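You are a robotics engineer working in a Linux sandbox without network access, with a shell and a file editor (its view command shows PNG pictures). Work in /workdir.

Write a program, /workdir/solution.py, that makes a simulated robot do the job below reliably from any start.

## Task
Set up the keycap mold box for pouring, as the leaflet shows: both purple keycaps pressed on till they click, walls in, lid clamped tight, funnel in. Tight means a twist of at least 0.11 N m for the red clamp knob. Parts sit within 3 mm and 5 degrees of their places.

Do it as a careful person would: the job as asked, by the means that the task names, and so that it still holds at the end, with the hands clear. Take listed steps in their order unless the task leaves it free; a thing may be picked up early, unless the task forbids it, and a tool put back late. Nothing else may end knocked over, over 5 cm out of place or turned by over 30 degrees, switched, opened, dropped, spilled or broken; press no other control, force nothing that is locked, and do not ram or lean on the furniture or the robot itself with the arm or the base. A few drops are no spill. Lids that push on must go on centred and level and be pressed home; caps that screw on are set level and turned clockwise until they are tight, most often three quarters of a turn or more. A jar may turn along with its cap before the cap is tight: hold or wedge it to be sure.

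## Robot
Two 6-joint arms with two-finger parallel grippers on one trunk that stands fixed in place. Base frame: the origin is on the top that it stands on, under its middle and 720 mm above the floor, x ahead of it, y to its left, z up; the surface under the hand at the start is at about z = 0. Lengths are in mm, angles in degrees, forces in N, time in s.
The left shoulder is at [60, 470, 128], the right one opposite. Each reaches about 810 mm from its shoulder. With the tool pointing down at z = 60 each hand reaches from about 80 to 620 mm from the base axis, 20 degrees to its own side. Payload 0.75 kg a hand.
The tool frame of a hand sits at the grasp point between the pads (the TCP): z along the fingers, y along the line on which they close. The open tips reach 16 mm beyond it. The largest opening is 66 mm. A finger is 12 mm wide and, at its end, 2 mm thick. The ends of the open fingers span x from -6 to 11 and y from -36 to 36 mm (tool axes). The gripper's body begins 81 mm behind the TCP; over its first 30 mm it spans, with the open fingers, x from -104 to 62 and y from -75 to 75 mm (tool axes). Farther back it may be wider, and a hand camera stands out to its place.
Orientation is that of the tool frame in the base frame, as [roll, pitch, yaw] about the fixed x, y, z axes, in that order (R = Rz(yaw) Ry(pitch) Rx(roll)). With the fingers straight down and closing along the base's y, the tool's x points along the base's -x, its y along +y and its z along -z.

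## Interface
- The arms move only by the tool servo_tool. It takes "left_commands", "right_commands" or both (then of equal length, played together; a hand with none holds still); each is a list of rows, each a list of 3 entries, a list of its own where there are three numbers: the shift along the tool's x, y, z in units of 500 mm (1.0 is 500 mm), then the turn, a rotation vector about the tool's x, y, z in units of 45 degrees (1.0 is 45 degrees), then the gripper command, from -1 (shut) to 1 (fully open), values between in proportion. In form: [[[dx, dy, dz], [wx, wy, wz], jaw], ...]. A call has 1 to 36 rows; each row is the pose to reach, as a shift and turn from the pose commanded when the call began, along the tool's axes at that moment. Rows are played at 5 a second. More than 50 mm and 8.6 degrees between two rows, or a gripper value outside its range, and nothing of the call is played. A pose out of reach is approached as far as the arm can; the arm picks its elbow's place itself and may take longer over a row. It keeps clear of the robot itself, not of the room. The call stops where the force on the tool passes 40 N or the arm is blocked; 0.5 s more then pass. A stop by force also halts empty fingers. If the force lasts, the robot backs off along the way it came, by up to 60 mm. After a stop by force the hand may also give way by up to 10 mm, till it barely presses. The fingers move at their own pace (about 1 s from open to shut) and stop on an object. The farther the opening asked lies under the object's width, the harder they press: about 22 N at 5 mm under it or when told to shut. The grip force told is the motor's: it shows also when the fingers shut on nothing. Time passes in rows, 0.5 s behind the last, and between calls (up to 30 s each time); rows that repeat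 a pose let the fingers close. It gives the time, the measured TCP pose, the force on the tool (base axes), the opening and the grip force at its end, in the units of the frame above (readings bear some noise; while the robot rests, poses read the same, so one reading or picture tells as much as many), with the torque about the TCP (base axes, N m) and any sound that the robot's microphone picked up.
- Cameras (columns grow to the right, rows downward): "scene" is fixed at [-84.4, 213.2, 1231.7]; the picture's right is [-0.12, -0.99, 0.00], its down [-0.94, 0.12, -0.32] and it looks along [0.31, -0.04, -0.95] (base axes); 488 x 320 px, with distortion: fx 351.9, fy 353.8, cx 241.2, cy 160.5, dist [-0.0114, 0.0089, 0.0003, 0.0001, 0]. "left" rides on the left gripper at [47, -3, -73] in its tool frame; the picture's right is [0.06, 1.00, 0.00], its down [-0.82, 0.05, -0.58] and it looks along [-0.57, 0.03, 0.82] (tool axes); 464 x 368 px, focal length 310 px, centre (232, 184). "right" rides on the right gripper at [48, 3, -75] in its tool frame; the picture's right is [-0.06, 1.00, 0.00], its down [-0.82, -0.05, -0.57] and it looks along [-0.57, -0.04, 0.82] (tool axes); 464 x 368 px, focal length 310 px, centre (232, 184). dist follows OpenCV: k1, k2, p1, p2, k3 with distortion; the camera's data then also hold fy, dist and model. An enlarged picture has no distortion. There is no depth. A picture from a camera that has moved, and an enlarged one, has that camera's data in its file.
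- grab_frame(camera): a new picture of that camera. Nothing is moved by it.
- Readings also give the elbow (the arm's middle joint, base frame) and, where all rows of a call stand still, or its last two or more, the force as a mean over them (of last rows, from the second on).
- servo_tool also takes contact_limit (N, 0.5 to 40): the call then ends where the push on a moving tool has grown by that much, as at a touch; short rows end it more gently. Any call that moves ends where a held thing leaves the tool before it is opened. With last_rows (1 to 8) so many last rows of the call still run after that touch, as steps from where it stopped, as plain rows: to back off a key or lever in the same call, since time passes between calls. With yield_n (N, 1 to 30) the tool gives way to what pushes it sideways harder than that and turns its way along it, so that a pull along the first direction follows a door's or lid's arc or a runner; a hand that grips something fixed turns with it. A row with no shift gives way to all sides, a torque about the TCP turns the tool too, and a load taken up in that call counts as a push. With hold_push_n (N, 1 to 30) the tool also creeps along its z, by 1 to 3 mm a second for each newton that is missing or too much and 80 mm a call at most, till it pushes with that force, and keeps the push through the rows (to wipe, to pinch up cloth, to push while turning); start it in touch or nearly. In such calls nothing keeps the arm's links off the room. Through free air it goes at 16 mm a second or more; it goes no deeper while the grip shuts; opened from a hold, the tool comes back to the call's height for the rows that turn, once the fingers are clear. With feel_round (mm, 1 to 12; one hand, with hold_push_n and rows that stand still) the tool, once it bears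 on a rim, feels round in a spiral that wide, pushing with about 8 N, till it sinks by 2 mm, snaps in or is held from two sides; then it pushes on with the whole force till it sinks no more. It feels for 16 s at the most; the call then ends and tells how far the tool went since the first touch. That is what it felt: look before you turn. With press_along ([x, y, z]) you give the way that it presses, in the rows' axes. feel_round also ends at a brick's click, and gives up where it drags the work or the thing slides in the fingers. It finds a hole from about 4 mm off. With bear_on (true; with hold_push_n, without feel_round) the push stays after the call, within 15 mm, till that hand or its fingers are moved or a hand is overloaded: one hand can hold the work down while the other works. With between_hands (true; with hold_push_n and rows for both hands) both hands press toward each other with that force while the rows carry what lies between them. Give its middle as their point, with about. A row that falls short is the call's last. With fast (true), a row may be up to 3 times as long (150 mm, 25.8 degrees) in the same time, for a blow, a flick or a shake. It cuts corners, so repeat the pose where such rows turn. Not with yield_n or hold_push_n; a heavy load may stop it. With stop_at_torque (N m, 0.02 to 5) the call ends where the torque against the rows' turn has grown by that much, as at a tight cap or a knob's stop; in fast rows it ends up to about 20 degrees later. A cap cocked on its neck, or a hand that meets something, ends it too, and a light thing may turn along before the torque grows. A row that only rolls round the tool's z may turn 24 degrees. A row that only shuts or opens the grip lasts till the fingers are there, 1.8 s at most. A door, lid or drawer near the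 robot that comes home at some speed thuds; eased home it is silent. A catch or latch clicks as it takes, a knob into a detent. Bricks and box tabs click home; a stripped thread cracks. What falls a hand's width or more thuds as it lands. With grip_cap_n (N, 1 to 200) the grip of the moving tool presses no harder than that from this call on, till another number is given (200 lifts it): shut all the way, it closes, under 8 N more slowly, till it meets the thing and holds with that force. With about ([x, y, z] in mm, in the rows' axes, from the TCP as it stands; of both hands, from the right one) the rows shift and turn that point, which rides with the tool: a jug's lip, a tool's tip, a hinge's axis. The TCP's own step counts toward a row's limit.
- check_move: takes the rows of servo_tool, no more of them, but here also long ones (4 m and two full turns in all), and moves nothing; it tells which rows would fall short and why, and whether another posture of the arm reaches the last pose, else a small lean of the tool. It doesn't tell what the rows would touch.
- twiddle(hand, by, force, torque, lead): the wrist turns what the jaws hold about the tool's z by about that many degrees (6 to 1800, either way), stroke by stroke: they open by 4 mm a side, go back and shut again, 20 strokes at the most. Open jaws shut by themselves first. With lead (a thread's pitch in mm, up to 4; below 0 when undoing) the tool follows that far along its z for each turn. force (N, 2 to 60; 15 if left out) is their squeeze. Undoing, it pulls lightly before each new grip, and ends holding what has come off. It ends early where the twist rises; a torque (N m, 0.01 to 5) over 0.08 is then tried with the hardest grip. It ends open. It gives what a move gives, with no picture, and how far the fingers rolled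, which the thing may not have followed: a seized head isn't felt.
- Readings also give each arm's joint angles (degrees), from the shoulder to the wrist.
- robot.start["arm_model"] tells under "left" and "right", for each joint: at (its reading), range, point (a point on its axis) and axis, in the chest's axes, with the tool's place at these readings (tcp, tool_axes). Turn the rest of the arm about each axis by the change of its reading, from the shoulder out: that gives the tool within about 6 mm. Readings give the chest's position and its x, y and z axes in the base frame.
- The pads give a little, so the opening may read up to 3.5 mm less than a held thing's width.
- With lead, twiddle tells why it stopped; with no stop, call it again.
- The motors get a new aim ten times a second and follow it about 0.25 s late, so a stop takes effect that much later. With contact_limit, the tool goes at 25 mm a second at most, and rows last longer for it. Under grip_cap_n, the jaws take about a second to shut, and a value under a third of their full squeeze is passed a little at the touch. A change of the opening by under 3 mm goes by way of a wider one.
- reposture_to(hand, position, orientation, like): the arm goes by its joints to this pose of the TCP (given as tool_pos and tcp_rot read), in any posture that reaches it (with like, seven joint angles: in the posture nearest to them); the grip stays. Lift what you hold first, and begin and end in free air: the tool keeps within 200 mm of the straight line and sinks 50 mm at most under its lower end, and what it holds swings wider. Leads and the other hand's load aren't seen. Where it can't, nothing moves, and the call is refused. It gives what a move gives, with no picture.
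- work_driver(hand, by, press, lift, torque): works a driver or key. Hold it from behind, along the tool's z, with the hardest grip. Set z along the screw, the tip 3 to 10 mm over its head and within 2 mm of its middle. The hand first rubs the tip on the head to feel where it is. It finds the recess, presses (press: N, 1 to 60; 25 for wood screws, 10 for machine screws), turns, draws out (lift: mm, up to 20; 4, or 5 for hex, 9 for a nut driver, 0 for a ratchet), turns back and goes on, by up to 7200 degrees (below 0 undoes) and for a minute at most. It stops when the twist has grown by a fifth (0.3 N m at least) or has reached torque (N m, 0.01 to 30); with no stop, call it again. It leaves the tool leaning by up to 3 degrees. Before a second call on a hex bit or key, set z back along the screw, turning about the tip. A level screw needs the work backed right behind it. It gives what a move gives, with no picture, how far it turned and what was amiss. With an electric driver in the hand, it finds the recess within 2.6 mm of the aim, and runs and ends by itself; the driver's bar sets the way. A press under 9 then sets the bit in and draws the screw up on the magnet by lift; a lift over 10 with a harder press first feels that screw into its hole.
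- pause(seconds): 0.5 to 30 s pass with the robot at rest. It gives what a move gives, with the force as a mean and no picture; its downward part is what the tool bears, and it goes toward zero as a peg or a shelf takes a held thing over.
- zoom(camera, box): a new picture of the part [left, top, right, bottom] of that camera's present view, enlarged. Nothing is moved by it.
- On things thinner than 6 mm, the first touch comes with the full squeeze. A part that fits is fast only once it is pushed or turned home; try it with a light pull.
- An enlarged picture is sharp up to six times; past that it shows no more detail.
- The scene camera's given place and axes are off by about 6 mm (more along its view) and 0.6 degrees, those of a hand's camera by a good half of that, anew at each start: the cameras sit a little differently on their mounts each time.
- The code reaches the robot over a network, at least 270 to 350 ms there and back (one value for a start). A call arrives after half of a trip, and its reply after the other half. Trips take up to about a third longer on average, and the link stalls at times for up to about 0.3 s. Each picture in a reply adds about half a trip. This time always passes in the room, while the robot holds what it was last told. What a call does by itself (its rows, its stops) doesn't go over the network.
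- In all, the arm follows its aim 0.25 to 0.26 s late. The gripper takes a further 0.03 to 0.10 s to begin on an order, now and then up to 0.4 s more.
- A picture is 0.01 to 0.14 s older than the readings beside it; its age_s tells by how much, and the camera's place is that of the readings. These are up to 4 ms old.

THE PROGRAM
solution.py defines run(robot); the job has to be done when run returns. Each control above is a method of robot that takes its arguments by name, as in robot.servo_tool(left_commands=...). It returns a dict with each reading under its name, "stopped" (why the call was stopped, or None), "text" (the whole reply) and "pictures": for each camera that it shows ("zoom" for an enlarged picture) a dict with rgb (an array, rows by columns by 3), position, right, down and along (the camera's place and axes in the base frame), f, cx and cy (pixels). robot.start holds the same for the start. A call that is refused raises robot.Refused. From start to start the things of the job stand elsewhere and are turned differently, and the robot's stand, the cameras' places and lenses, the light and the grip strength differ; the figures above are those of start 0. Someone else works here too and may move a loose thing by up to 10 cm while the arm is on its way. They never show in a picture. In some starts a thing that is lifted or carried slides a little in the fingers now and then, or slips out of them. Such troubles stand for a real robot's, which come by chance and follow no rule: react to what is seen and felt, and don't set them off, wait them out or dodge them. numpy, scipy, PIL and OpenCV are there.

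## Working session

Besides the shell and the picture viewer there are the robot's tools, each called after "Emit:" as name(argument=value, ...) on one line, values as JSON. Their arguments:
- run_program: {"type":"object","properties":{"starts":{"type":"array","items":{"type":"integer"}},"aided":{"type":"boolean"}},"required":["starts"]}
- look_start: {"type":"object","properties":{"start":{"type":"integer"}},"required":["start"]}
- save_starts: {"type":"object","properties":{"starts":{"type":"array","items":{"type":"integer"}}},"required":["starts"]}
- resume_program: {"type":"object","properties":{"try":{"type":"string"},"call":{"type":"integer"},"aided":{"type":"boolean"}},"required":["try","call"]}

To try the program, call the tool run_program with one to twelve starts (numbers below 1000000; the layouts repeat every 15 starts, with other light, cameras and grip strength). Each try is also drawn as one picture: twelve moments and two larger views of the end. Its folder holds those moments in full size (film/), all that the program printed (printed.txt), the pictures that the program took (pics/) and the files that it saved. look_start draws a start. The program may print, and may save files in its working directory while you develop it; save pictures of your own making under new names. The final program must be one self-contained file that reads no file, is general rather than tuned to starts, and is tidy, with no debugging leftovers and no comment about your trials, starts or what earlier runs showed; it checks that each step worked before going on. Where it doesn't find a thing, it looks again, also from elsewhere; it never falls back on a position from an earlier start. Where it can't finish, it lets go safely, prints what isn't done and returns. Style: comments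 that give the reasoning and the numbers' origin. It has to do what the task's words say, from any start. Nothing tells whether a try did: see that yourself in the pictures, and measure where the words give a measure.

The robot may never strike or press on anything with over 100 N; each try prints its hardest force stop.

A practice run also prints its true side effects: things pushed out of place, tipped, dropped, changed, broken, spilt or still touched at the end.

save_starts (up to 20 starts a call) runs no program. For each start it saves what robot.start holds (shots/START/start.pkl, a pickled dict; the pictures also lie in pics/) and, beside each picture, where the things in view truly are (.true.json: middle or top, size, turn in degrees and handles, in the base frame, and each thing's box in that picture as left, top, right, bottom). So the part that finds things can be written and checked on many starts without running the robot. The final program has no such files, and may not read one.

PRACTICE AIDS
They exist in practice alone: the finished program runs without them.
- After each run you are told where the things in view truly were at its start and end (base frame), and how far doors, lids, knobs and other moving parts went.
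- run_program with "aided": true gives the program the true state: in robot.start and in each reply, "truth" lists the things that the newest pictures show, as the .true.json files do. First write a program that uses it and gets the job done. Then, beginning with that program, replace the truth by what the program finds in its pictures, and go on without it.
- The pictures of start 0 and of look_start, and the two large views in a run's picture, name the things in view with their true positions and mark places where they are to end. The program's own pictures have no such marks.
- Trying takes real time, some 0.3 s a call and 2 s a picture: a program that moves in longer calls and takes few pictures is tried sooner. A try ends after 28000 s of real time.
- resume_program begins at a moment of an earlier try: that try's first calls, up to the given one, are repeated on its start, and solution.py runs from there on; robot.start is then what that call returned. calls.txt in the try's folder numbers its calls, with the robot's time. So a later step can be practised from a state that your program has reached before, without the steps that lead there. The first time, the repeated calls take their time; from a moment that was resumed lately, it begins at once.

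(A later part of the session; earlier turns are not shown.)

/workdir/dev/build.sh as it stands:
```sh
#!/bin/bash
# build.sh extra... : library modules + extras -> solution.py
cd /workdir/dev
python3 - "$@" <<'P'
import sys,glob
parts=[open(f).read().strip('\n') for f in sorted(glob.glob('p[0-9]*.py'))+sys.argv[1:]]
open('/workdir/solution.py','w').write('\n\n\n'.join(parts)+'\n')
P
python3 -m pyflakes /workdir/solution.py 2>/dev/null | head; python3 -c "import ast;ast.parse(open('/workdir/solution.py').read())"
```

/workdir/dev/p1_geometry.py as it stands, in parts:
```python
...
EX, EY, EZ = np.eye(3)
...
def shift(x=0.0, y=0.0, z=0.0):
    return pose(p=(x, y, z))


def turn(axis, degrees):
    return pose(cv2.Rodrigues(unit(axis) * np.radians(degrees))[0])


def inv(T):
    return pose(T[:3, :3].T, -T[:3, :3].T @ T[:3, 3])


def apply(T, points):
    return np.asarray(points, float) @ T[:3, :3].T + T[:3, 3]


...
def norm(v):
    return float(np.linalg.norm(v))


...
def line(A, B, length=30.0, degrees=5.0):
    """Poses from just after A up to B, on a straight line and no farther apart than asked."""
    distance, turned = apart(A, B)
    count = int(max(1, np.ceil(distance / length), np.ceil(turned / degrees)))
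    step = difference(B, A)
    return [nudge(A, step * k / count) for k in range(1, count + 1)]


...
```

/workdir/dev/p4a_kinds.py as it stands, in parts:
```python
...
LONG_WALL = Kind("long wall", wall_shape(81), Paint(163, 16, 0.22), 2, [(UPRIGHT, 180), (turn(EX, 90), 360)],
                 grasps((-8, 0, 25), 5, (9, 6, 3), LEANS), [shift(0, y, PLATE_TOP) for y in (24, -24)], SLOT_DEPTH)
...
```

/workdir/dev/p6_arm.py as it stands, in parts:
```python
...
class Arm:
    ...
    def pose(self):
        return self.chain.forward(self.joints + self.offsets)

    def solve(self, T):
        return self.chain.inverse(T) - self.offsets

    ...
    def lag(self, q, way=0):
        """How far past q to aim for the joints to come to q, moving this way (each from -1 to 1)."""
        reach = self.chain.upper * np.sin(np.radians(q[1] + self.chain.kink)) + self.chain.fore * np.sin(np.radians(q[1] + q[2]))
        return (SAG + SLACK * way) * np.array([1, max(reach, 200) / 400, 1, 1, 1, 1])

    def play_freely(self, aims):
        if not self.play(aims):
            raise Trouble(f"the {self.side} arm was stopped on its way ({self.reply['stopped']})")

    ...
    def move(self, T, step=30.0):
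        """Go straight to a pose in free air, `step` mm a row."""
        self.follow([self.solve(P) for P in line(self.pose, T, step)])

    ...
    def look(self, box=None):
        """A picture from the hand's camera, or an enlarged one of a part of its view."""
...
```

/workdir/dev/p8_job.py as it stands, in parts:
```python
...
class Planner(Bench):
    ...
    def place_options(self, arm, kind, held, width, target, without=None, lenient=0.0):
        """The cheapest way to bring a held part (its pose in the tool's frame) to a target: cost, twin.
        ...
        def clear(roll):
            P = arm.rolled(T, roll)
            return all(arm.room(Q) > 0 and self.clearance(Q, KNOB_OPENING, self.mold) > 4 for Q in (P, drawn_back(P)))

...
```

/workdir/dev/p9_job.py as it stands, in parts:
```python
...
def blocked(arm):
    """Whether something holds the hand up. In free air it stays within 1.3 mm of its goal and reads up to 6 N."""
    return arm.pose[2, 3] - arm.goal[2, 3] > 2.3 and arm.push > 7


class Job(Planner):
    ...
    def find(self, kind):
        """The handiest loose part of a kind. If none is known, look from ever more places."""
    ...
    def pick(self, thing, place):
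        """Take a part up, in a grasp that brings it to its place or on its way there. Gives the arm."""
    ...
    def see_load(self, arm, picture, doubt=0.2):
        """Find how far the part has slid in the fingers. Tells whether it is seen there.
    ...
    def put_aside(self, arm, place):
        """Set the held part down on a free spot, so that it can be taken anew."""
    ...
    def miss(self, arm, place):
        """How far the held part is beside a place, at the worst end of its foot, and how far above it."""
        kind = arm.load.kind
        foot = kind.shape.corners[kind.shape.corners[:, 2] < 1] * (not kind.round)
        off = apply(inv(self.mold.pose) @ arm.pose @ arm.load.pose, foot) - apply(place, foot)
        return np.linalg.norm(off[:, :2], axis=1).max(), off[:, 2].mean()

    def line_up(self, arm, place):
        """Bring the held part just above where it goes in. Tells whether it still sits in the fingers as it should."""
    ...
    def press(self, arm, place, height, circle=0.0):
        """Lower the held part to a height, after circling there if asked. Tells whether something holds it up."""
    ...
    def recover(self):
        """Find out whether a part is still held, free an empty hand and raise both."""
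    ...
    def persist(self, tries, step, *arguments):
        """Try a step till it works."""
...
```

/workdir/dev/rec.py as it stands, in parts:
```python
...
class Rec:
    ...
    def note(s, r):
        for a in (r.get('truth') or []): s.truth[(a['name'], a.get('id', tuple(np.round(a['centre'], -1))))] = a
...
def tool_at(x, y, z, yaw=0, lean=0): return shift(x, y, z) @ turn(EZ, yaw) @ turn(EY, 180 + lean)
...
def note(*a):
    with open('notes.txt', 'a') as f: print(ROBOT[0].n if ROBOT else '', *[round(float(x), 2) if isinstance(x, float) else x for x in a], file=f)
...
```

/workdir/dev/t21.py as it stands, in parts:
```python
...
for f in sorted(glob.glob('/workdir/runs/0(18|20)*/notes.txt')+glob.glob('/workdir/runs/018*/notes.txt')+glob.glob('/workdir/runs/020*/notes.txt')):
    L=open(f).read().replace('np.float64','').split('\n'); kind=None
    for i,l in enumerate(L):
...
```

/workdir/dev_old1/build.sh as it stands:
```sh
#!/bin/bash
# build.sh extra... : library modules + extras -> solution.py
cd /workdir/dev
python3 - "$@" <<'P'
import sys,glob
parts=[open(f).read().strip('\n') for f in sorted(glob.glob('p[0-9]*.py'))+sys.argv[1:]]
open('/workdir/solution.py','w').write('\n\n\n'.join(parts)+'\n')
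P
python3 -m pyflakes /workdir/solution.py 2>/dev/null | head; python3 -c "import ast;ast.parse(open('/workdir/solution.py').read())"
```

```bash
cd /workdir/dev; cat > exp9.py <<'E'
def seek(J, arm, place, height, mode):
    radii, comp = dict(old=([2.5] * 16, 0), big=(np.r_[np.linspace(2.5, 5, 12), [5] * 8, 3.5, 2], 0), comp=([1.7] * 16, 1),
                       half=(np.r_[np.linspace(1.5, 3, 12), [3] * 8, 2, 1], 0.6))[mode]
    around = [apply(turn(EZ, 45 * k), r * EX) for k, r in enumerate(radii)]
    feet = apply(J.mold.pose @ shift(z=height) @ place, around + [0 * EX])
    attitude = arm.goal[:3, :3]
    goals = tuple(pose(attitude, foot - attitude @ arm.load.pose[:3, 3]) for foot in feet)
    q = arm.solve(arm.goal); down = np.sign(arm.solve(shift(z=-5) @ arm.goal) - q); way = down.copy()
    bias = arm.aim - q; aims = []
    for A, B in zip((arm.goal,) + goals, goals):
        for P in line(A, B, 2.0):
            before, q = q, arm.solve(P)
            way = np.clip(way + (q - before) / 0.05, -1, 1)
            aims.append(q + bias + comp * (arm.lag(q, way) - arm.lag(q, down)))
    arm.goal = goals[-1]
    arm.play_freely(aims + [q + bias] * 2)
    note("  down", height, mode, blocked(arm), np.array(J.miss(arm, place)), arm.reply[arm.side + "_wrist_force"])
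    return blocked(arm)

def work(robot):
    J = Job(robot); J.persist(3, J.get_ready); kind = LONG_WALL; place = kind.places[0]
    rng = np.random.default_rng(int(abs(robot.start['left_tool_pos'][0]) * 10)); arm = None; out = []
    for k in range(8):
        a = k * 45 + 10
        for mode in rng.permutation(['old', 'big', 'comp', 'half']):
          try:
            if arm is None or arm.load is None:
                arm = J.pick(J.find(kind), place)
            twin = J.place_options(arm, kind, arm.load.pose, arm.grasp.width, J.mold.pose @ place, lenient=1.5)[1]
            aim = place @ shift(*apply(turn(EZ, a), 2.0 * EX)) @ twin
            note("TRIAL", a, mode)
            J.line_up(arm, aim); circles = 0; first = None
            for height in np.arange(kind.entry - 2, 24, -2):
                stuck = J.press(arm, aim, height)
                if first is None: first = apply(inv(J.mold.pose) @ arm.pose @ arm.load.pose, (0, 0, 0)) - place[:3, 3]
                if stuck:
                    circles += 1
                    if seek(J, arm, aim, height, mode) or circles == 2: break
            h = J.miss(arm, aim)[1]
            t = [b for b in robot.last['truth'] if 'long mold' in b['name']]; mid = apply(arm.pose, arm.load.middle)
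            t = min(t, key=lambda b: norm(mid - b['centre']))['tilt'] if t else -1
            note("RESULT", mode, a, first[:2], 'circles', circles, 'h', h, 'tilt', t, 'in' if h < 30 and t < 4 else 'MISS')
            arm.move(J.tool_at(arm, aim, kind.entry + 15), 5)
            J.see_load(arm, arm.look(), 0.7)
            if t > 2:
                J.put_aside(arm, place); J.tried.clear()
          except Trouble as e:
            note("TROUBLE", e); J.recover()
E
./build.sh rec.py exp9.py
```

```text
(no output)
```

Emit:
run_program(starts=[106,103,109,102], aided=true)

```text
start 106: the program ran to its end; ended at 1653 s after 613 calls; force stops 0; side effects: none; picture: runs/023_start106/film.png
truly, at the start (base frame, mm): mold box base middle [243.0, 150.0, 40.0], turned 82.0 degrees; long mold wall middle [332.0, 374.0, 24.0], turned -90.0 degrees; short mold wall middle [332.0, 282.0, 24.0], turned -90.0 degrees; long mold wall middle [277.0, 374.0, 24.0], turned -90.0 degrees; short mold wall middle [277.0, 282.0, 24.0], turned -90.0 degrees; white mold lid middle [312.0, -58.0, 18.0], turned -90.0 degrees; yellow pouring funnel middle [359.0, 99.0, 28.0], turned -73.0 degrees; purple master keycap middle [360.0, 344.0, 15.0], turned 130.0 degrees; red clamp knob middle [176.0, 26.0, 14.0], turned -153.0 degrees; purple master keycap middle [433.0, 190.0, 8.0], turned -163.0 degrees; red clamp knob middle [340.0, 217.0, 14.0], turned -128.0 degrees; folded purple t-shirt middle [321.0, -331.0, 31.0], turned -89.0 degrees; folded purple t-shirt middle [314.0, -326.0, 10.0], turned -91.0 degrees; leaflet middle [523.0, 465.0, 133.0], turned -89.0 degrees; teal t-shirt middle [556.0, -339.0, 28.0]; orange t-shirt middle [308.0, 619.0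, 28.0]
truly, at the end (base frame, mm): mold box base middle [242.0, 151.0, 40.0], turned 82.0 degrees; long mold wall middle [321.0, 373.0, 18.0], turned -91.0 degrees; short mold wall middle [333.0, 282.0, 24.0], turned -90.0 degrees; long mold wall middle [271.0, 373.0, 20.0], turned -89.0 degrees; short mold wall middle [278.0, 282.0, 24.0], turned -90.0 degrees; white mold lid middle [312.0, -59.0, 18.0], turned -90.0 degrees; yellow pouring funnel middle [359.0, 99.0, 28.0], turned -73.0 degrees; red clamp knob middle [176.0, 26.0, 14.0], turned -153.0 degrees; mold box kit board middle [272.0, 144.0, 11.0], turned -90.0 degrees; leaflet middle [523.0, 465.0, 133.0], turned -89.0 degrees; orange t-shirt middle [308.0, 619.0, 28.0]; folded purple t-shirt middle [321.0, -331.0, 31.0], turned -89.0 degrees; folded purple t-shirt middle [314.0, -326.0, 10.0], turned -91.0 degrees

start 103: the program ran to its end; ended at 3013 s after 1741 calls; force stops 0; side effects: none; picture: runs/023_start103/film.png
truly, at the start (base frame, mm): mold box base middle [148.0, 136.0, 37.0], turned -85.0 degrees; long mold wall middle [335.0, 370.0, 24.0], turned -90.0 degrees; short mold wall middle [335.0, 278.0, 24.0], turned -90.0 degrees; long mold wall middle [280.0, 370.0, 24.0], turned -90.0 degrees; short mold wall middle [280.0, 278.0, 24.0], turned -90.0 degrees; white mold lid middle [315.0, -63.0, 18.0], turned -90.0 degrees; yellow pouring funnel middle [130.0, -7.0, 21.0], turned 4.0 degrees; purple master keycap middle [366.0, 479.0, 8.0], turned 112.0 degrees; red clamp knob middle [367.0, 200.0, 14.0], turned 127.0 degrees; purple master keycap middle [189.0, 426.0, 15.0], turned 163.0 degrees; red clamp knob middle [226.0, -95.0, 14.0],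 turned -149.0 degrees; folded purple t-shirt middle [321.0, -331.0, 31.0], turned -89.0 degrees; folded purple t-shirt middle [314.0, -326.0, 10.0], turned -91.0 degrees; teal t-shirt middle [556.0, -339.0, 28.0]; mold box kit board middle [275.0, 140.0, 11.0], turned -90.0 degrees; leaflet middle [526.0, 558.0, 133.0], turned -88.0 degrees
truly, at the end (base frame, mm): mold box base middle [148.0, 140.0, 37.0], turned -87.0 degrees; long mold wall middle [275.0, 89.0, 10.0], turned 120.0 degrees; short mold wall middle [336.0, 277.0, 24.0], turned -90.0 degrees; long mold wall middle [293.0, 100.0, 24.0], turned -60.0 degrees; short mold wall middle [281.0, 277.0, 24.0], turned -90.0 degrees; white mold lid middle [316.0, -63.0, 18.0], turned -90.0 degrees; yellow pouring funnel middle [130.0, -7.0, 21.0], turned 4.0 degrees; purple master keycap middle [366.0, 479.0, 8.0], turned 112.0 degrees; red clamp knob middle [368.0, 199.0, 14.0], turned 127.0 degrees; purple master keycap middle [190.0, 425.0, 15.0], turned 163.0 degrees; red clamp knob middle [227.0, -96.0, 14.0], turned -149.0 degrees; mold box kit board middle [276.0, 139.0, 11.0], turned -90.0 degrees; folded purple t-shirt middle [321.0, -331.0, 31.0], turned -89.0 degrees; folded purple t-shirt middle [314.0, -326.0, 10.0], turned -91.0 degrees

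start 109: the program ran to its end; ended at 1680 s after 875 calls; force stops 0; side effects: mb long0 is still touched; picture: runs/023_start109/film.png
truly, at the start (base frame, mm): mold box base middle [307.0, 119.0, 40.0], turned 6.0 degrees; long mold wall middle [335.0, 370.0, 24.0], turned -90.0 degrees; short mold wall middle [335.0, 278.0, 24.0], turned -90.0 degrees; long mold wall middle [280.0, 370.0, 24.0], turned -90.0 degrees; short mold wall middle [280.0, 278.0, 24.0], turned -90.0 degrees; white mold lid middle [315.0, -63.0, 18.0], turned -90.0 degrees; yellow pouring funnel middle [151.0, 148.0, 21.0], turned -165.0 degrees; purple master keycap middle [91.0, 279.0, 8.0], turned -53.0 degrees; red clamp knob middle [167.0, -133.0, 14.0], turned 115.0 degrees; purple master keycap middle [363.0, 225.0, 15.0], turned 83.0 degrees; red clamp knob middle [460.0, 179.0, 7.0], turned -177.0 degrees; folded purple t-shirt middle [321.0, -331.0, 31.0], turned -89.0 degrees; leaflet middle [549.0, 447.0, 133.0], turned -88.0 degrees; folded purple t-shirt middle [314.0, -326.0, 10.0], turned -91.0 degrees; teal t-shirt middle [556.0, -339.0, 28.0]; orange t-shirt middle [308.0, 619.0, 28.0]
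truly, at the end (base frame, mm): mold box base middle [307.0, 121.0, 40.0], turned 6.0 degrees; long mold wall middle [307.0, 142.0, 90.0], turned 6.0 degrees; short mold wall middle [337.0, 277.0, 24.0], turned -90.0 degrees; long mold wall middle [282.0, 367.0, 24.0], turned -90.0 degrees; short mold wall middle [282.0, 277.0, 24.0], turned -90.0 degrees; white mold lid middle [316.0, -64.0, 18.0], turned -90.0 degrees; yellow pouring funnel middle [151.0, 148.0, 21.0], turned -165.0 degrees; purple master keycap middle [91.0, 279.0, 8.0], turned -53.0 degrees; red clamp knob middle [168.0, -134.0, 14.0], turned 115.0 degrees; purple master keycap middle [365.0, 224.0, 15.0], turned 83.0 degrees; red clamp knob middle [460.0, 179.0, 7.0], turned -177.0 degrees; mold box kit board middle [276.0, 139.0, 11.0], turned -90.0 degrees; leaflet middle [549.0, 447.0, 133.0], turned -88.0 degrees

start 102: the program ran to its end; ended at 1976 s after 1043 calls; force stops 0; side effects: mb long0 is still touched; picture: runs/023_start102/film.png
truly, at the start (base frame, mm): mold box base middle [194.0, 27.0, 39.0], turned -15.0 degrees; long mold wall middle [343.0, 273.0, 24.0], turned -92.0 degrees; short mold wall middle [339.0, 181.0, 24.0], turned -92.0 degrees; long mold wall middle [288.0, 275.0, 24.0], turned -92.0 degrees; short mold wall middle [284.0, 183.0, 24.0], turned -92.0 degrees; white mold lid middle [305.0, -159.0, 18.0], turned -92.0 degrees; yellow pouring funnel middle [127.0, -108.0, 14.0], turned 28.0 degrees; purple master keycap middle [355.0, 127.0, 15.0], turned 65.0 degrees; red clamp knob middle [379.0, 49.0, 14.0], turned 11.0 degrees; purple master keycap middle [310.0, -30.0, 15.0], turned 45.0 degrees; red clamp knob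 middle [214.0, -78.0, 14.0], turned -101.0 degrees; mold box kit board middle [273.0, 45.0, 11.0], turned -92.0 degrees; leaflet middle [541.0, 407.0, 133.0], turned -88.0 degrees; folded purple t-shirt middle [320.0, -431.0, 31.0], turned -89.0 degrees; orange t-shirt middle [308.0, 518.0, 28.0]; folded purple t-shirt middle [314.0, -426.0, 10.0], turned -91.0 degrees
truly, at the end (base frame, mm): mold box base middle [191.0, 40.0, 39.0], turned -16.0 degrees; long mold wall middle [181.0, 15.0, 91.0], turned -16.0 degrees; short mold wall middle [341.0, 180.0, 24.0], turned -93.0 degrees; long mold wall middle [276.0, 261.0, 17.0], turned -93.0 degrees; short mold wall middle [286.0, 183.0, 24.0], turned -93.0 degrees; white mold lid middle [306.0, -159.0, 18.0], turned -93.0 degrees; yellow pouring funnel middle [127.0, -108.0, 14.0], turned 28.0 degrees; purple master keycap middle [356.0, 126.0, 15.0], turned 65.0 degrees; red clamp knob middle [381.0, 48.0, 14.0], turned 11.0 degrees; purple master keycap middle [311.0, -31.0, 15.0], turned 44.0 degrees; red clamp knob middle [215.0, -79.0, 14.0], turned -101.0 degrees; mold box kit board middle [275.0, 45.0, 11.0], turned -93.0 degrees; folded purple t-shirt middle [320.0, -431.0, 31.0], turned -89.0 degrees; folded purple t-shirt middle [314.0, -426.0, 10.0], turned -91.0 degrees
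```

```bash
cd /workdir/runs; for r in 023_*; do echo $r; grep -E "RESULT|TROUBLE" $r/notes.txt | sed 's/np.float64//g; s/  */ /g; s/\[ /[/g; s/ \]/]/g; s/RESULT //' | cut -c1-80 | sort -s -k2,2 | awk '{$1=""; print}' ; done
```

```text
023_start102
 TROUBLE something is in the left hand's way
 TROUBLE no grasp takes the long wall to its place
 TROUBLE no grasp takes the long wall to its place
 TROUBLE no grasp takes the long wall to its place
 big 10 [1.45 0.75] circles 0 h 25.29 tilt 1 in
 big 100 [-0.12 1.53] circles 0 h 24.66 tilt 2 in
 big 145 [-2.61 1.92] circles 1 h 20.56 tilt 17 MISS
 big 190 [-2.53 0.55] circles 1 h 23.23 tilt 13 MISS
 big 235 [-1.36 -2.62] circles 1 h 24.84 tilt 6 MISS
 big 280 [0.12 -2.7] circles 1 h 22.98 tilt 6 MISS
 big 325 [1.71 -2.15] circles 1 h 23.77 tilt 1 in
 comp 10 [3.01 -0.79] circles 2 h 27.19 tilt 7 MISS
 comp 55 [0.48 0.81] circles 0 h 24.21 tilt 1 in
 comp 100 [-0.03 0.91] circles 0 h 24.67 tilt 1 in
 comp 145 [-1.4 1.3] circles 1 h 31.56 tilt 2 MISS
 comp 190 [-3.41 1.07] circles 1 h 26.92 tilt 7 MISS
 comp 235 [-0.97 -1.66] circles 1 h 25.0 tilt 1 in
 comp 325 [1.12 -1.27] circles 0 h 29.08 tilt 2 in
 half 10 [1.13 1.8] circles 1 h 27.25 tilt 1 in
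 half 55 [0.91 0.89] circles 0 h 24.07 tilt 1 in
 half 100 [-0.95 1.16] circles 1 h 22.84 tilt 2 in
 half 145 [-2.51 2.08] circles 2 h 26.68 tilt 8 MISS
 half 190 [-4.2 0.65] circles 1 h 29.3 tilt 5 MISS
 half 235 [-2.46 -0.34] circles 1 h 26.26 tilt 8 MISS
 half 325 [1.02 -0.88] circles 0 h 27.53 tilt 1 in
 old 10 [1.54 0.86] circles 0 h 25.74 tilt 1 in
 old 55 [-0.43 2.6] circles 1 h 32.27 tilt 1 MISS
 old 100 [-1.21 3.85] circles 1 h 32.32 tilt 1 MISS
 old 145 [-1.24 1.06] circles 0 h 26.61 tilt 1 in
 old 190 [-1.54 0.59] circles 1 h 25.89 tilt 9 MISS
 old 235 [-1.44 -1.2] circles 1 h 25.13 tilt 9 MISS
 old 325 [1.7 -0.8] circles 1 h 25.05 tilt 1 in
023_start103
 TROUBLE no grasp takes the long wall to its place
 big 10 [1.14 -1.29] circles 1 h 24.71 tilt 6 MISS
 big 55 [1.22 1.12] circles 0 h 26.3 tilt 6 MISS
 big 100 [-1.41 2.53] circles 2 h 27.0 tilt 10 MISS
 big 145 [-0.45 0.49] circles 0 h 25.97 tilt 6 MISS
 big 190 [-2. -0.19] circles 2 h 26.01 tilt 11 MISS
 big 235 [-1.77 -1.15] circles 1 h 26.95 tilt 9 MISS
 big 280 [-0.21 -1.36] circles 1 h 21.87 tilt 6 MISS
 big 325 [2.89 0.01] circles 1 h 26.71 tilt 12 MISS
 comp 10 [1.17 0.9] circles 0 h 27.52 tilt 6 MISS
 comp 55 [1.58 2.64] circles 1 h 31.47 tilt 6 MISS
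 comp 100 [-1.15 1.89] circles 1 h 25.26 tilt 6 MISS
 comp 145 [-3.82 1.72] circles 2 h 29.41 tilt 8 MISS
 comp 190 [-2.32 0.28] circles 0 h 26.78 tilt 10 MISS
 comp 235 [-1.94 -1.56] circles 2 h 29.4 tilt 7 MISS
 comp 280 [-1.1 -1.94] circles 1 h 31.84 tilt 6 MISS
 comp 325 [0.57 -0.95] circles 0 h 24.96 tilt 6 MISS
 half 10 [2.11 0.3] circles 1 h 25.5 tilt 6 MISS
 half 55 [0.3 1.22] circles 0 h 25.74 tilt 6 MISS
 half 100 [-0.45 1.78] circles 1 h 25.51 tilt 6 MISS
 half 145 [-1.17 0.78] circles 1 h 24.02 tilt 6 MISS
 half 190 [-2.49 0.54] circles 0 h 26.89 tilt 10 MISS
 half 235 [0.05 -2.31] circles 1 h 32.53 tilt 6 MISS
 half 280 [-1.2 -2.23] circles 1 h 32.11 tilt 6 MISS
 half 325 [2.94 -2.54] circles 1 h 32.06 tilt 6 MISS
 old 10 [-0.27 0.48] circles 0 h 26.28 tilt 7 MISS
 old 55 [-0.1 1.8] circles 1 h 33.11 tilt 6 MISS
 old 100 [-0.12 1.82] circles 1 h 32.44 tilt 7 MISS
 old 145 [-0.63 1.04] circles 0 h 24.95 tilt 7 MISS
 old 190 [-0.41 0.35] circles 0 h 23.83 tilt 6 MISS
 old 235 [-0.8 -0.48] circles 0 h 24.2 tilt 6 MISS
 old 280 [-0.86 -0.68] circles 0 h 25.18 tilt 6 MISS
023_start106
 TROUBLE no grasp takes the long wall to its place
 TROUBLE no grasp takes the long wall to its place
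 TROUBLE no grasp takes the long wall to its place
 TROUBLE no grasp takes the long wall to its place
 TROUBLE no grasp takes the long wall to its place
 TROUBLE no grasp takes the long wall to its place
 TROUBLE no grasp takes the long wall to its place
 TROUBLE no grasp takes the long wall to its place
 TROUBLE no grasp takes the long wall to its place
 TROUBLE no grasp takes the long wall to its place
 TROUBLE no grasp takes the long wall to its place
 TROUBLE no grasp takes the long wall to its place
 TROUBLE no grasp takes the long wall to its place
 TROUBLE no grasp takes the long wall to its place
 TROUBLE no grasp takes the long wall to its place
 TROUBLE no grasp takes the long wall to its place
 TROUBLE no grasp takes the long wall to its place
 TROUBLE no grasp takes the long wall to its place
 TROUBLE no grasp takes the long wall to its place
 big 10 [1.35 -1.25] circles 1 h 32.86 tilt 1 MISS
 big 55 [0.76 1.41] circles 0 h 25.64 tilt 0 in
 big 100 [-2.61 2.24] circles 1 h 24.29 tilt 4 MISS
 big 145 [-0.42 0.45] circles 0 h 24.6 tilt 0 in
 comp 10 [0.07 -1.19] circles 1 h 32.71 tilt 1 MISS
 comp 55 [0.75 1.05] circles 0 h 25.38 tilt 0 in
 comp 100 [-0.19 1.53] circles 0 h 23.76 tilt 0 in
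 half 10 [1.54 0.12] circles 0 h 25.29 tilt 2 in
 half 55 [1.82 1.07] circles 2 h 28.02 tilt 8 MISS
 half 100 [-0.4 1.78] circles 0 h 24.06 tilt 0 in
 half 145 [-2.85 0.28] circles 2 h 24.7 tilt 10 MISS
 old 10 [2.03 -0.41] circles 1 h 24.56 tilt 1 in
 old 100 [-0.39 1.48] circles 0 h 26.51 tilt 0 in
023_start109
 big 10 [3.06 -0.65] circles 1 h 25.44 tilt 10 MISS
 big 55 [1.42 0.64] circles 1 h 24.5 tilt 6 MISS
 big 100 [-1.17 2.58] circles 1 h 25.98 tilt 1 in
 big 145 [-0.63 0.43] circles 0 h 26.49 tilt 1 in
 big 190 [-1.83 -0.99] circles 2 h 24.19 tilt 15 MISS
 big 235 [-1.22 -2.] circles 2 h 32.22 tilt 1 MISS
 big 280 [0.45 -3.53] circles 1 h 32.49 tilt 1 MISS
 big 325 [2. -2.46] circles 1 h 32.54 tilt 1 MISS
 comp 10 [2.09 -0.65] circles 2 h 28.18 tilt 5 MISS
 comp 55 [0.99 0.87] circles 0 h 26.3 tilt 1 in
 comp 100 [0.5 0.88] circles 0 h 26.15 tilt 0 in
 comp 145 [-2.58 1.09] circles 1 h 32.52 tilt 1 MISS
 comp 190 [-2.65 -1.36] circles 1 h 32.62 tilt 1 MISS
 comp 235 [-1.19 -2.02] circles 1 h 32.42 tilt 1 MISS
 comp 280 [-0.61 -3.75] circles 1 h 32.47 tilt 1 MISS
 comp 325 [1.88 -2.39] circles 1 h 32.29 tilt 1 MISS
 half 10 [2.86 -0.91] circles 2 h 29.26 tilt 5 MISS
 half 55 [0.19 0.95] circles 0 h 23.15 tilt 0 in
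 half 100 [-0.89 0.8] circles 0 h 27.04 tilt 1 in
 half 145 [-1.08 1.1] circles 0 h 25.52 tilt 1 in
 half 190 [-1.22 -2.43] circles 1 h 32.8 tilt 1 MISS
 half 235 [-2.1 -2.51] circles 1 h 32.1 tilt 1 MISS
 half 280 [0.9 -3.26] circles 1 h 32.32 tilt 0 MISS
 half 325 [2.24 -3.12] circles 1 h 32.57 tilt 0 MISS
 old 10 [1.34 -0.7] circles 1 h 27.06 tilt 7 MISS
 old 55 [0.45 0.64] circles 0 h 24.49 tilt 1 in
 old 100 [-0.91 0.66] circles 0 h 25.19 tilt 1 in
 old 145 [-0.92 0.73] circles 0 h 25.31 tilt 1 in
 old 190 [-3.24 0.03] circles 2 h 27.67 tilt 8 MISS
 old 235 [-0.72 -2.22] circles 1 h 31.63 tilt 0 MISS
 old 280 [-0.35 -2.12] circles 1 h 32.53 tilt 1 MISS
 old 325 [1.61 -1.52] circles 1 h 32.3 tilt 0 MISS
```

```bash
cd /workdir; cp dev/bak/solution_022.py solution.py; cat dev/p4_fit.py | sed -n 1,194p | grep -n "def \|class " ; sed -n '/^def fit/,/^def best_of/p' dev/p4_fit.py; cat dev/tools.py | head -40; cat dev/lib.py
```

```text
6:class Picture:
9:    def __init__(self, data, camera=None):
21:    def eye(self):
24:    def seen_from(self, frame):
31:    def project(self, points):
35:    def ray(self, pixel):
40:    def on_level(self, pixel, z):
45:    def slide(self, T, z):
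49:    def scale(self, point):
53:    def shows(self, points, border=2, others=()):
63:    def silhouette(self, things, window=None):
73:    def colours(self, pixels):
80:def given_camera(data):
88:def paint_score(colours, paint):
100:def visible_edges(shape, T, picture, others=(), plain=False):
120:def edge_candidates(picture, edges, reach, paint, count=4):
152:def best_of(fits):
157:def fit(shape, start, picture, reach, spread=(30, 30, 30, 20, 20, 20), paint=None, others=()):
def fit(shape, start, picture, reach, spread=(30, 30, 30, 20, 20, 20), paint=None, others=()):
    """Move a shape from `start` till its edges lie on those of the picture.

    reach is how far off (mm) the edges may be at first. `spread` (mm and degrees, outer axes)
    tells how far the pose may be from `start`. The score is the share of edge points that found
    their edge, and `weight` is the inverse covariance of the pose.
    """
    T = start.copy()
    stiffness = np.diag(1 / np.r_[spread[:3], np.radians(spread[3:])] ** 2)
    scale = picture.scale(T[:3, 3])
    # An edge is found to about a pixel, but in an enlarged picture the shape's own errors show.
    tolerance = np.clip(shape.rough * scale, 1.3, 12 * shape.rough)
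    last = max(2.5, tolerance)
    stages = [reach * scale * 0.55 ** k for k in range(12) if reach * scale * 0.55 ** k > last]
    for pixel_reach in np.minimum(stages + [last, last], 80):
        edges = visible_edges(shape, T, picture, others, paint is not None)
        places, pixels, across = edges[:3]
        if len(places) < 12:
            return Fit(T, 0.0, len(places), stiffness)
        offsets, merit = edge_candidates(picture, edges, pixel_reach, paint)
        # Neighbouring points err alike, so eight count as one. Inner edges are rounded and
        # shaded, so they count less than the outline.
        trust = np.where(edges.rim, 1.0, 0.4) / 8
        for sigma in np.array([0.6, 0.5, 0.4, 0.3]) * pixel_reach:
            points = apply(T, places)
            now = picture.project(points)
            miss = offsets - np.sum((now - pixels) * across, 1)[:, None]
            belief = merit * np.exp(-0.5 * (miss / sigma) ** 2)
            belief /= belief.sum(1, keepdims=True) + 0.15
            depth = (points - picture.eye) @ picture.camera[:3, 2]
            flat = np.sum((now - picture.centre) * across, 1)
            slope = np.c_[picture.f * across, -flat] / depth[:, None] @ picture.camera[:3, :3].T
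            J = np.c_[slope, np.cross(points - T[:3, 3], slope)]
            weight = stiffness + J.T @ (J * (trust * belief.sum(1))[:, None]) / sigma ** 2
            pull = stiffness @ difference(start, T) + J.T @ (trust * np.sum(belief * miss, 1)) / sigma ** 2
            T = nudge(T, np.linalg.solve(weight, pull))
    hits = np.any((np.abs(miss) < tolerance) & (merit > 0.15), axis=1)
    return Fit(T, float(trust @ hits / trust.sum()), len(places), weight)
import pickle, json, glob, os, sys
def draw(pic, items, scale=1, others=()):
    im=cv2.resize(pic.rgb,None,fx=scale,fy=scale,interpolation=cv2.INTER_CUBIC).copy()
    for k,(shape,T) in enumerate(items):
        pl,px,ac,to,rim,_=visible_edges(shape,T,pic,others)
        for p,r in zip(px,rim):
            cv2.circle(im,tuple(np.round(((p+0.5)*scale-0.5)*16).astype(int)),14,[(0,255,0),(255,255,0),(255,0,255),(0,255,255)][k%4] if r else (0,160,255),-1,cv2.LINE_AA,4)
    return im
def save(name,im): cv2.imwrite(name,im[:,:,::-1])
def loadpic(path):
    d=json.load(open(path+'.json')); d['rgb']=cv2.imread(path+'.png')[:,:,::-1].copy(); return d
def shape_fit(make, g, free, obs, paint=None, rounds=3, verbose=True, reach=1.0):
    """obs: list of [picture, T, others]; fits shape parameters and poses together"""
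    g=dict(g)
    for it in range(rounds):
        sh=make(**g); rows=[]; rhs=[]; n=len(obs); scores=[]
        for k,o in enumerate(obs):
            pic=o[0]; others=o[2]; spread=o[4]
            f=fit(sh,o[1],pic,reach,np.minimum(spread,[3,3,.3,1,1,3]) if spread[2]<1 else spread,paint=paint,others=others); o[1]=T=f.pose; scores.append(round(f.score,2))
            E=visible_edges(sh,T,pic,others,paint is not None); pl,px,ac,to,rim,_=E
            pr=max(3,0.6*reach*pic.scale(T[:3,3]))
            off,me=edge_candidates(pic,E,pr,paint)
            b=me*np.exp(-.5*(off/(0.5*pr))**2); j=b.argmax(1); w=b[np.arange(len(j)),j]*np.where(rim,1,.3); d=off[np.arange(len(j)),j]; d[w<1e-3]=0
            J=np.zeros((len(pl),6*n+len(free)))
            for a in range(6):
                s=np.zeros(6); s[a]=1e-3 if a<3 else 1e-5
                J[:,6*k+a]=np.sum((pic.project(apply(nudge(T,s),pl))-px)*ac,1)/s[a]
            from scipy.spatial import cKDTree
            eye=apply(inv(T),pic.eye)
            for a,name in enumerate(free):
                g2=dict(g); g2[name]+=0.01
                p2,t2=make(**g2).outline(eye)[:2]; dist,idx=cKDTree(p2).query(pl)
                J[:,6*n+a]=np.where(dist<0.05,np.sum((pic.project(apply(T,p2[idx]))-px)*ac,1)/0.01,0)
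            rows.append(J*np.sqrt(w)[:,None]); rhs.append(d*np.sqrt(w))
        J=np.vstack(rows); r=np.concatenate(rhs); W=np.concatenate([4/np.r_[o[4][:3],np.radians(o[4][3:])]**2 for o in obs]+[[1.0]*len(free)]); H=J.T@J+np.diag(W); x=np.linalg.solve(H,J.T@r+W*np.concatenate([difference(o[3],o[1]) for o in obs]+[[0]*len(free)]))
        for k,o in enumerate(obs): o[1]=nudge(o[1],x[6*k:6*k+6])
        for a,name in enumerate(free): g[name]+=x[6*n+a]
        if verbose: print(scores,'rms',round(float(np.std(r-J@x)),2),{k:round(float(g[k]),2) for k in free})
    sd=np.sqrt(np.diag(np.linalg.inv(H)))[6*n:]
    if verbose: print('sd',dict(zip(free,sd.round(2).tolist())))
import glob
for f in sorted(glob.glob('/workdir/dev/p[0-9]*.py'))+['/workdir/dev/rec.py','/workdir/dev/tools.py']: exec(compile(open(f).read(),f,'exec'))
def mosaic(k):
    d=pickle.load(open(glob.glob(f'/workdir/runs/0*_start{k}/tiles.pkl')[0],'rb')); t=d['tiles']
    m=dict(t[0][0]); m['rgb']=np.vstack([np.hstack([x['rgb'] for x in row]) for row in t]); return m,d
```

```bash
cd /workdir; for r in 023_start102 023_start109 023_start106; do sed 's/np.float64//g; s/  */ /g; s/\[ /[/g; s/ \]/]/g' runs/$r/notes.txt | awk '/RESULT/{p=($NF=="MISS" && $(NF-1)>2); t=$(NF-1); c=0} p&&/in hand|slid|held|TRUE rel/{c++; if($0~/TRUE/){for(i=1;i<=NF;i++) if($i=="tilt") print "   true", $(i+1); p=0} else printf "%s ; ", $0}' | cut -c1-220; done
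```

```text
129 in hand 0.57 250 [1.55 -0.04 -0.07 0.03 0.04 0.13] opening 3.9 ; 129 slid? 0.82 278 [2.25 0.06 1.17 -0.08 7.24 0.09] ; 129 v041 held 0.82 ;    true 7
342 in hand 0.58 250 [-0.22 0.01 -0.09 0.03 -0.4 -0.09] opening 3.9 ; 342 slid? 0.74 250 [-1.32 -0.03 -3.3 0.02 0.06 -0.08] ; 342 v107 held 0.74 ;    true 7
404 in hand 0.65 250 [-0.35 0.04 -0.85 0.02 -0.26 -0.3] opening 3.9 ; 404 slid? 0.65 250 [-0.35 0.04 -0.85 0.02 -0.26 -0.3] ; 404 v121 held 0.65 ;    true 17
499 in hand 0.62 250 [-1.53 0.02 -0.39 0.05 0.1 -0.21] opening 4.0 ; 499 slid? 0.74 250 [-1.14 0.01 -3.09 0.04 -0.02 -0.19] ; 499 v147 held 0.74 ;    true 7
554 in hand 0.62 250 [-0.72 -0.02 -0.25 0.02 0.04 -0.11] opening 4.2 ; 554 slid? 0.74 250 [-1.39 -0.04 -3.7 0. -0.08 -0.09] ; 554 v159 held 0.74 ;    true 9
616 in hand 0.76 250 [-0.77 -0.01 -1.54 0.02 -0.55 -0.22] opening 3.9 ; 616 slid? 0.76 250 [-0.66 -0.01 -1.78 0.03 -0.38 -0.21] ; 616 v173 held 0.76 ;    true 5
672 in hand 0.64 250 [-0.65 0.06 -0.16 0.05 -0.05 -0.34] opening 3.7 ; 672 slid? 0.65 250 [-0.26 0.04 -3.15 0.03 -0.21 -0.31] ; 672 v185 held 0.64 ;    true 14
721 in hand 0.58 250 [0.45 0.01 -0.45 0.03 -0.18 -0.25] opening 3.9 ; 721 slid? 0.74 250 [-1.43 -0.03 -3.87 0. -0.08 -0.25] ; 721 v195 held 0.74 ;    true 9
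770 in hand 0.61 250 [-1.44 -0.01 -0.08 0.03 0.19 -0.08] opening 3.6 ; 770 slid? 0.73 250 [-1.06 -0.03 -2.82 0.02 0.09 -0.06] ; 770 v205 held 0.73 ;    true 6
847 in hand 0.56 239 [-0.5 -0.01 -0.35 0.03 0.02 -0.12] opening 3.4 ; 847 slid? 0.73 250 [-0.86 -0.02 -4.14 0.01 2.38 -0.14] ; 847 v224 held 0.73 ;    true 8
917 in hand 0.75 250 [-1.13 -0.03 -2.31 0.02 -0.34 -0.06] opening 3.9 ; 917 slid? 0.75 250 [-1.13 -0.03 -2.31 0.02 -0.34 -0.06] ; 917 v246 held 0.75 ;    true 6
82 in hand 0.79 250 [-1.36 -0.05 -1.82 -0. -0.33 -0.06] opening 3.8 ; 82 slid? 0.79 250 [-1.36 -0.05 -1.82 -0. -0.33 -0.06] ; 82 v026 held 0.79 ;    true 5
131 in hand 0.78 250 [-1.26 -0.02 -2.05 0.01 -0.35 -0.18] opening 4.0 ; 131 slid? 0.78 250 [-1.13 -0.02 -2.37 0.02 -0.02 -0.18] ; 131 v037 held 0.78 ;    true 5
184 in hand 0.68 250 [-1.05 0.05 -0.74 0.01 -0.25 -0.36] opening 3.9 ; 184 slid? 0.7 239 [-1.56 0.15 4.86 0.05 0.07 -0.29] ; 184 v049 held 0.68 ;    true 10
235 in hand 0.69 250 [-1.67 -0.01 -0.21 -0.01 -0. -0.08] opening 4.0 ; 235 slid? 0.78 250 [-1.34 -0.07 -2.91 -0.03 -0.1 -0.1] ; 235 v061 held 0.78 ;    true 7
298 in hand 0.61 250 [-0.33 0.08 0.5 0.04 -0.43 -0.3] opening 3.5 ; 298 slid? 0.76 250 [-1.43 0.02 -2.86 0.04 -0.08 -0.33] ; 298 v077 held 0.76 ;    true 6
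522 in hand 0.44 262 [-0.68 -0.07 -1.15 0.06 0.21 0.45] opening 3.8 ; 522 slid? 0.79 247 [5.62 0.04 2.58 0.03 13.25 0.31] ; 522 v148 held 0.79 ;    true 16
586 in hand 0.59 279 [0.02 0.04 -1.08 -0.16 -0.04 -0.02] opening 3.6 ; 586 slid? 0.83 268 [2.79 0.09 0.17 -0.17 8.74 -0.09] ; 586 v162 held 0.83 ;    true 9
186 in hand 0.62 262 [1.68 -0.02 0.58 0.05 -0.09 0.49] opening 3.9 ; 186 slid? 0.93 290 [2.9 0.13 0.87 -0.2 7.98 -0.07] ; 186 v061 held 0.93 ;    true 9
342 in hand 0.93 250 [0.01 -0.01 2.28 0.02 -0.08 -0.01] opening 3.9 ; 342 v110 held 0.93 ;    true 1
431 in hand 0.61 250 [-0.68 0. -0.69 0.04 -0.05 -0.59] opening 3.8 ; 431 slid? 0.81 250 [-1.53 -0.16 -5.22 -0.01 -0.22 -0.62] ; 431 v135 held 0.81 ;    true 10
```

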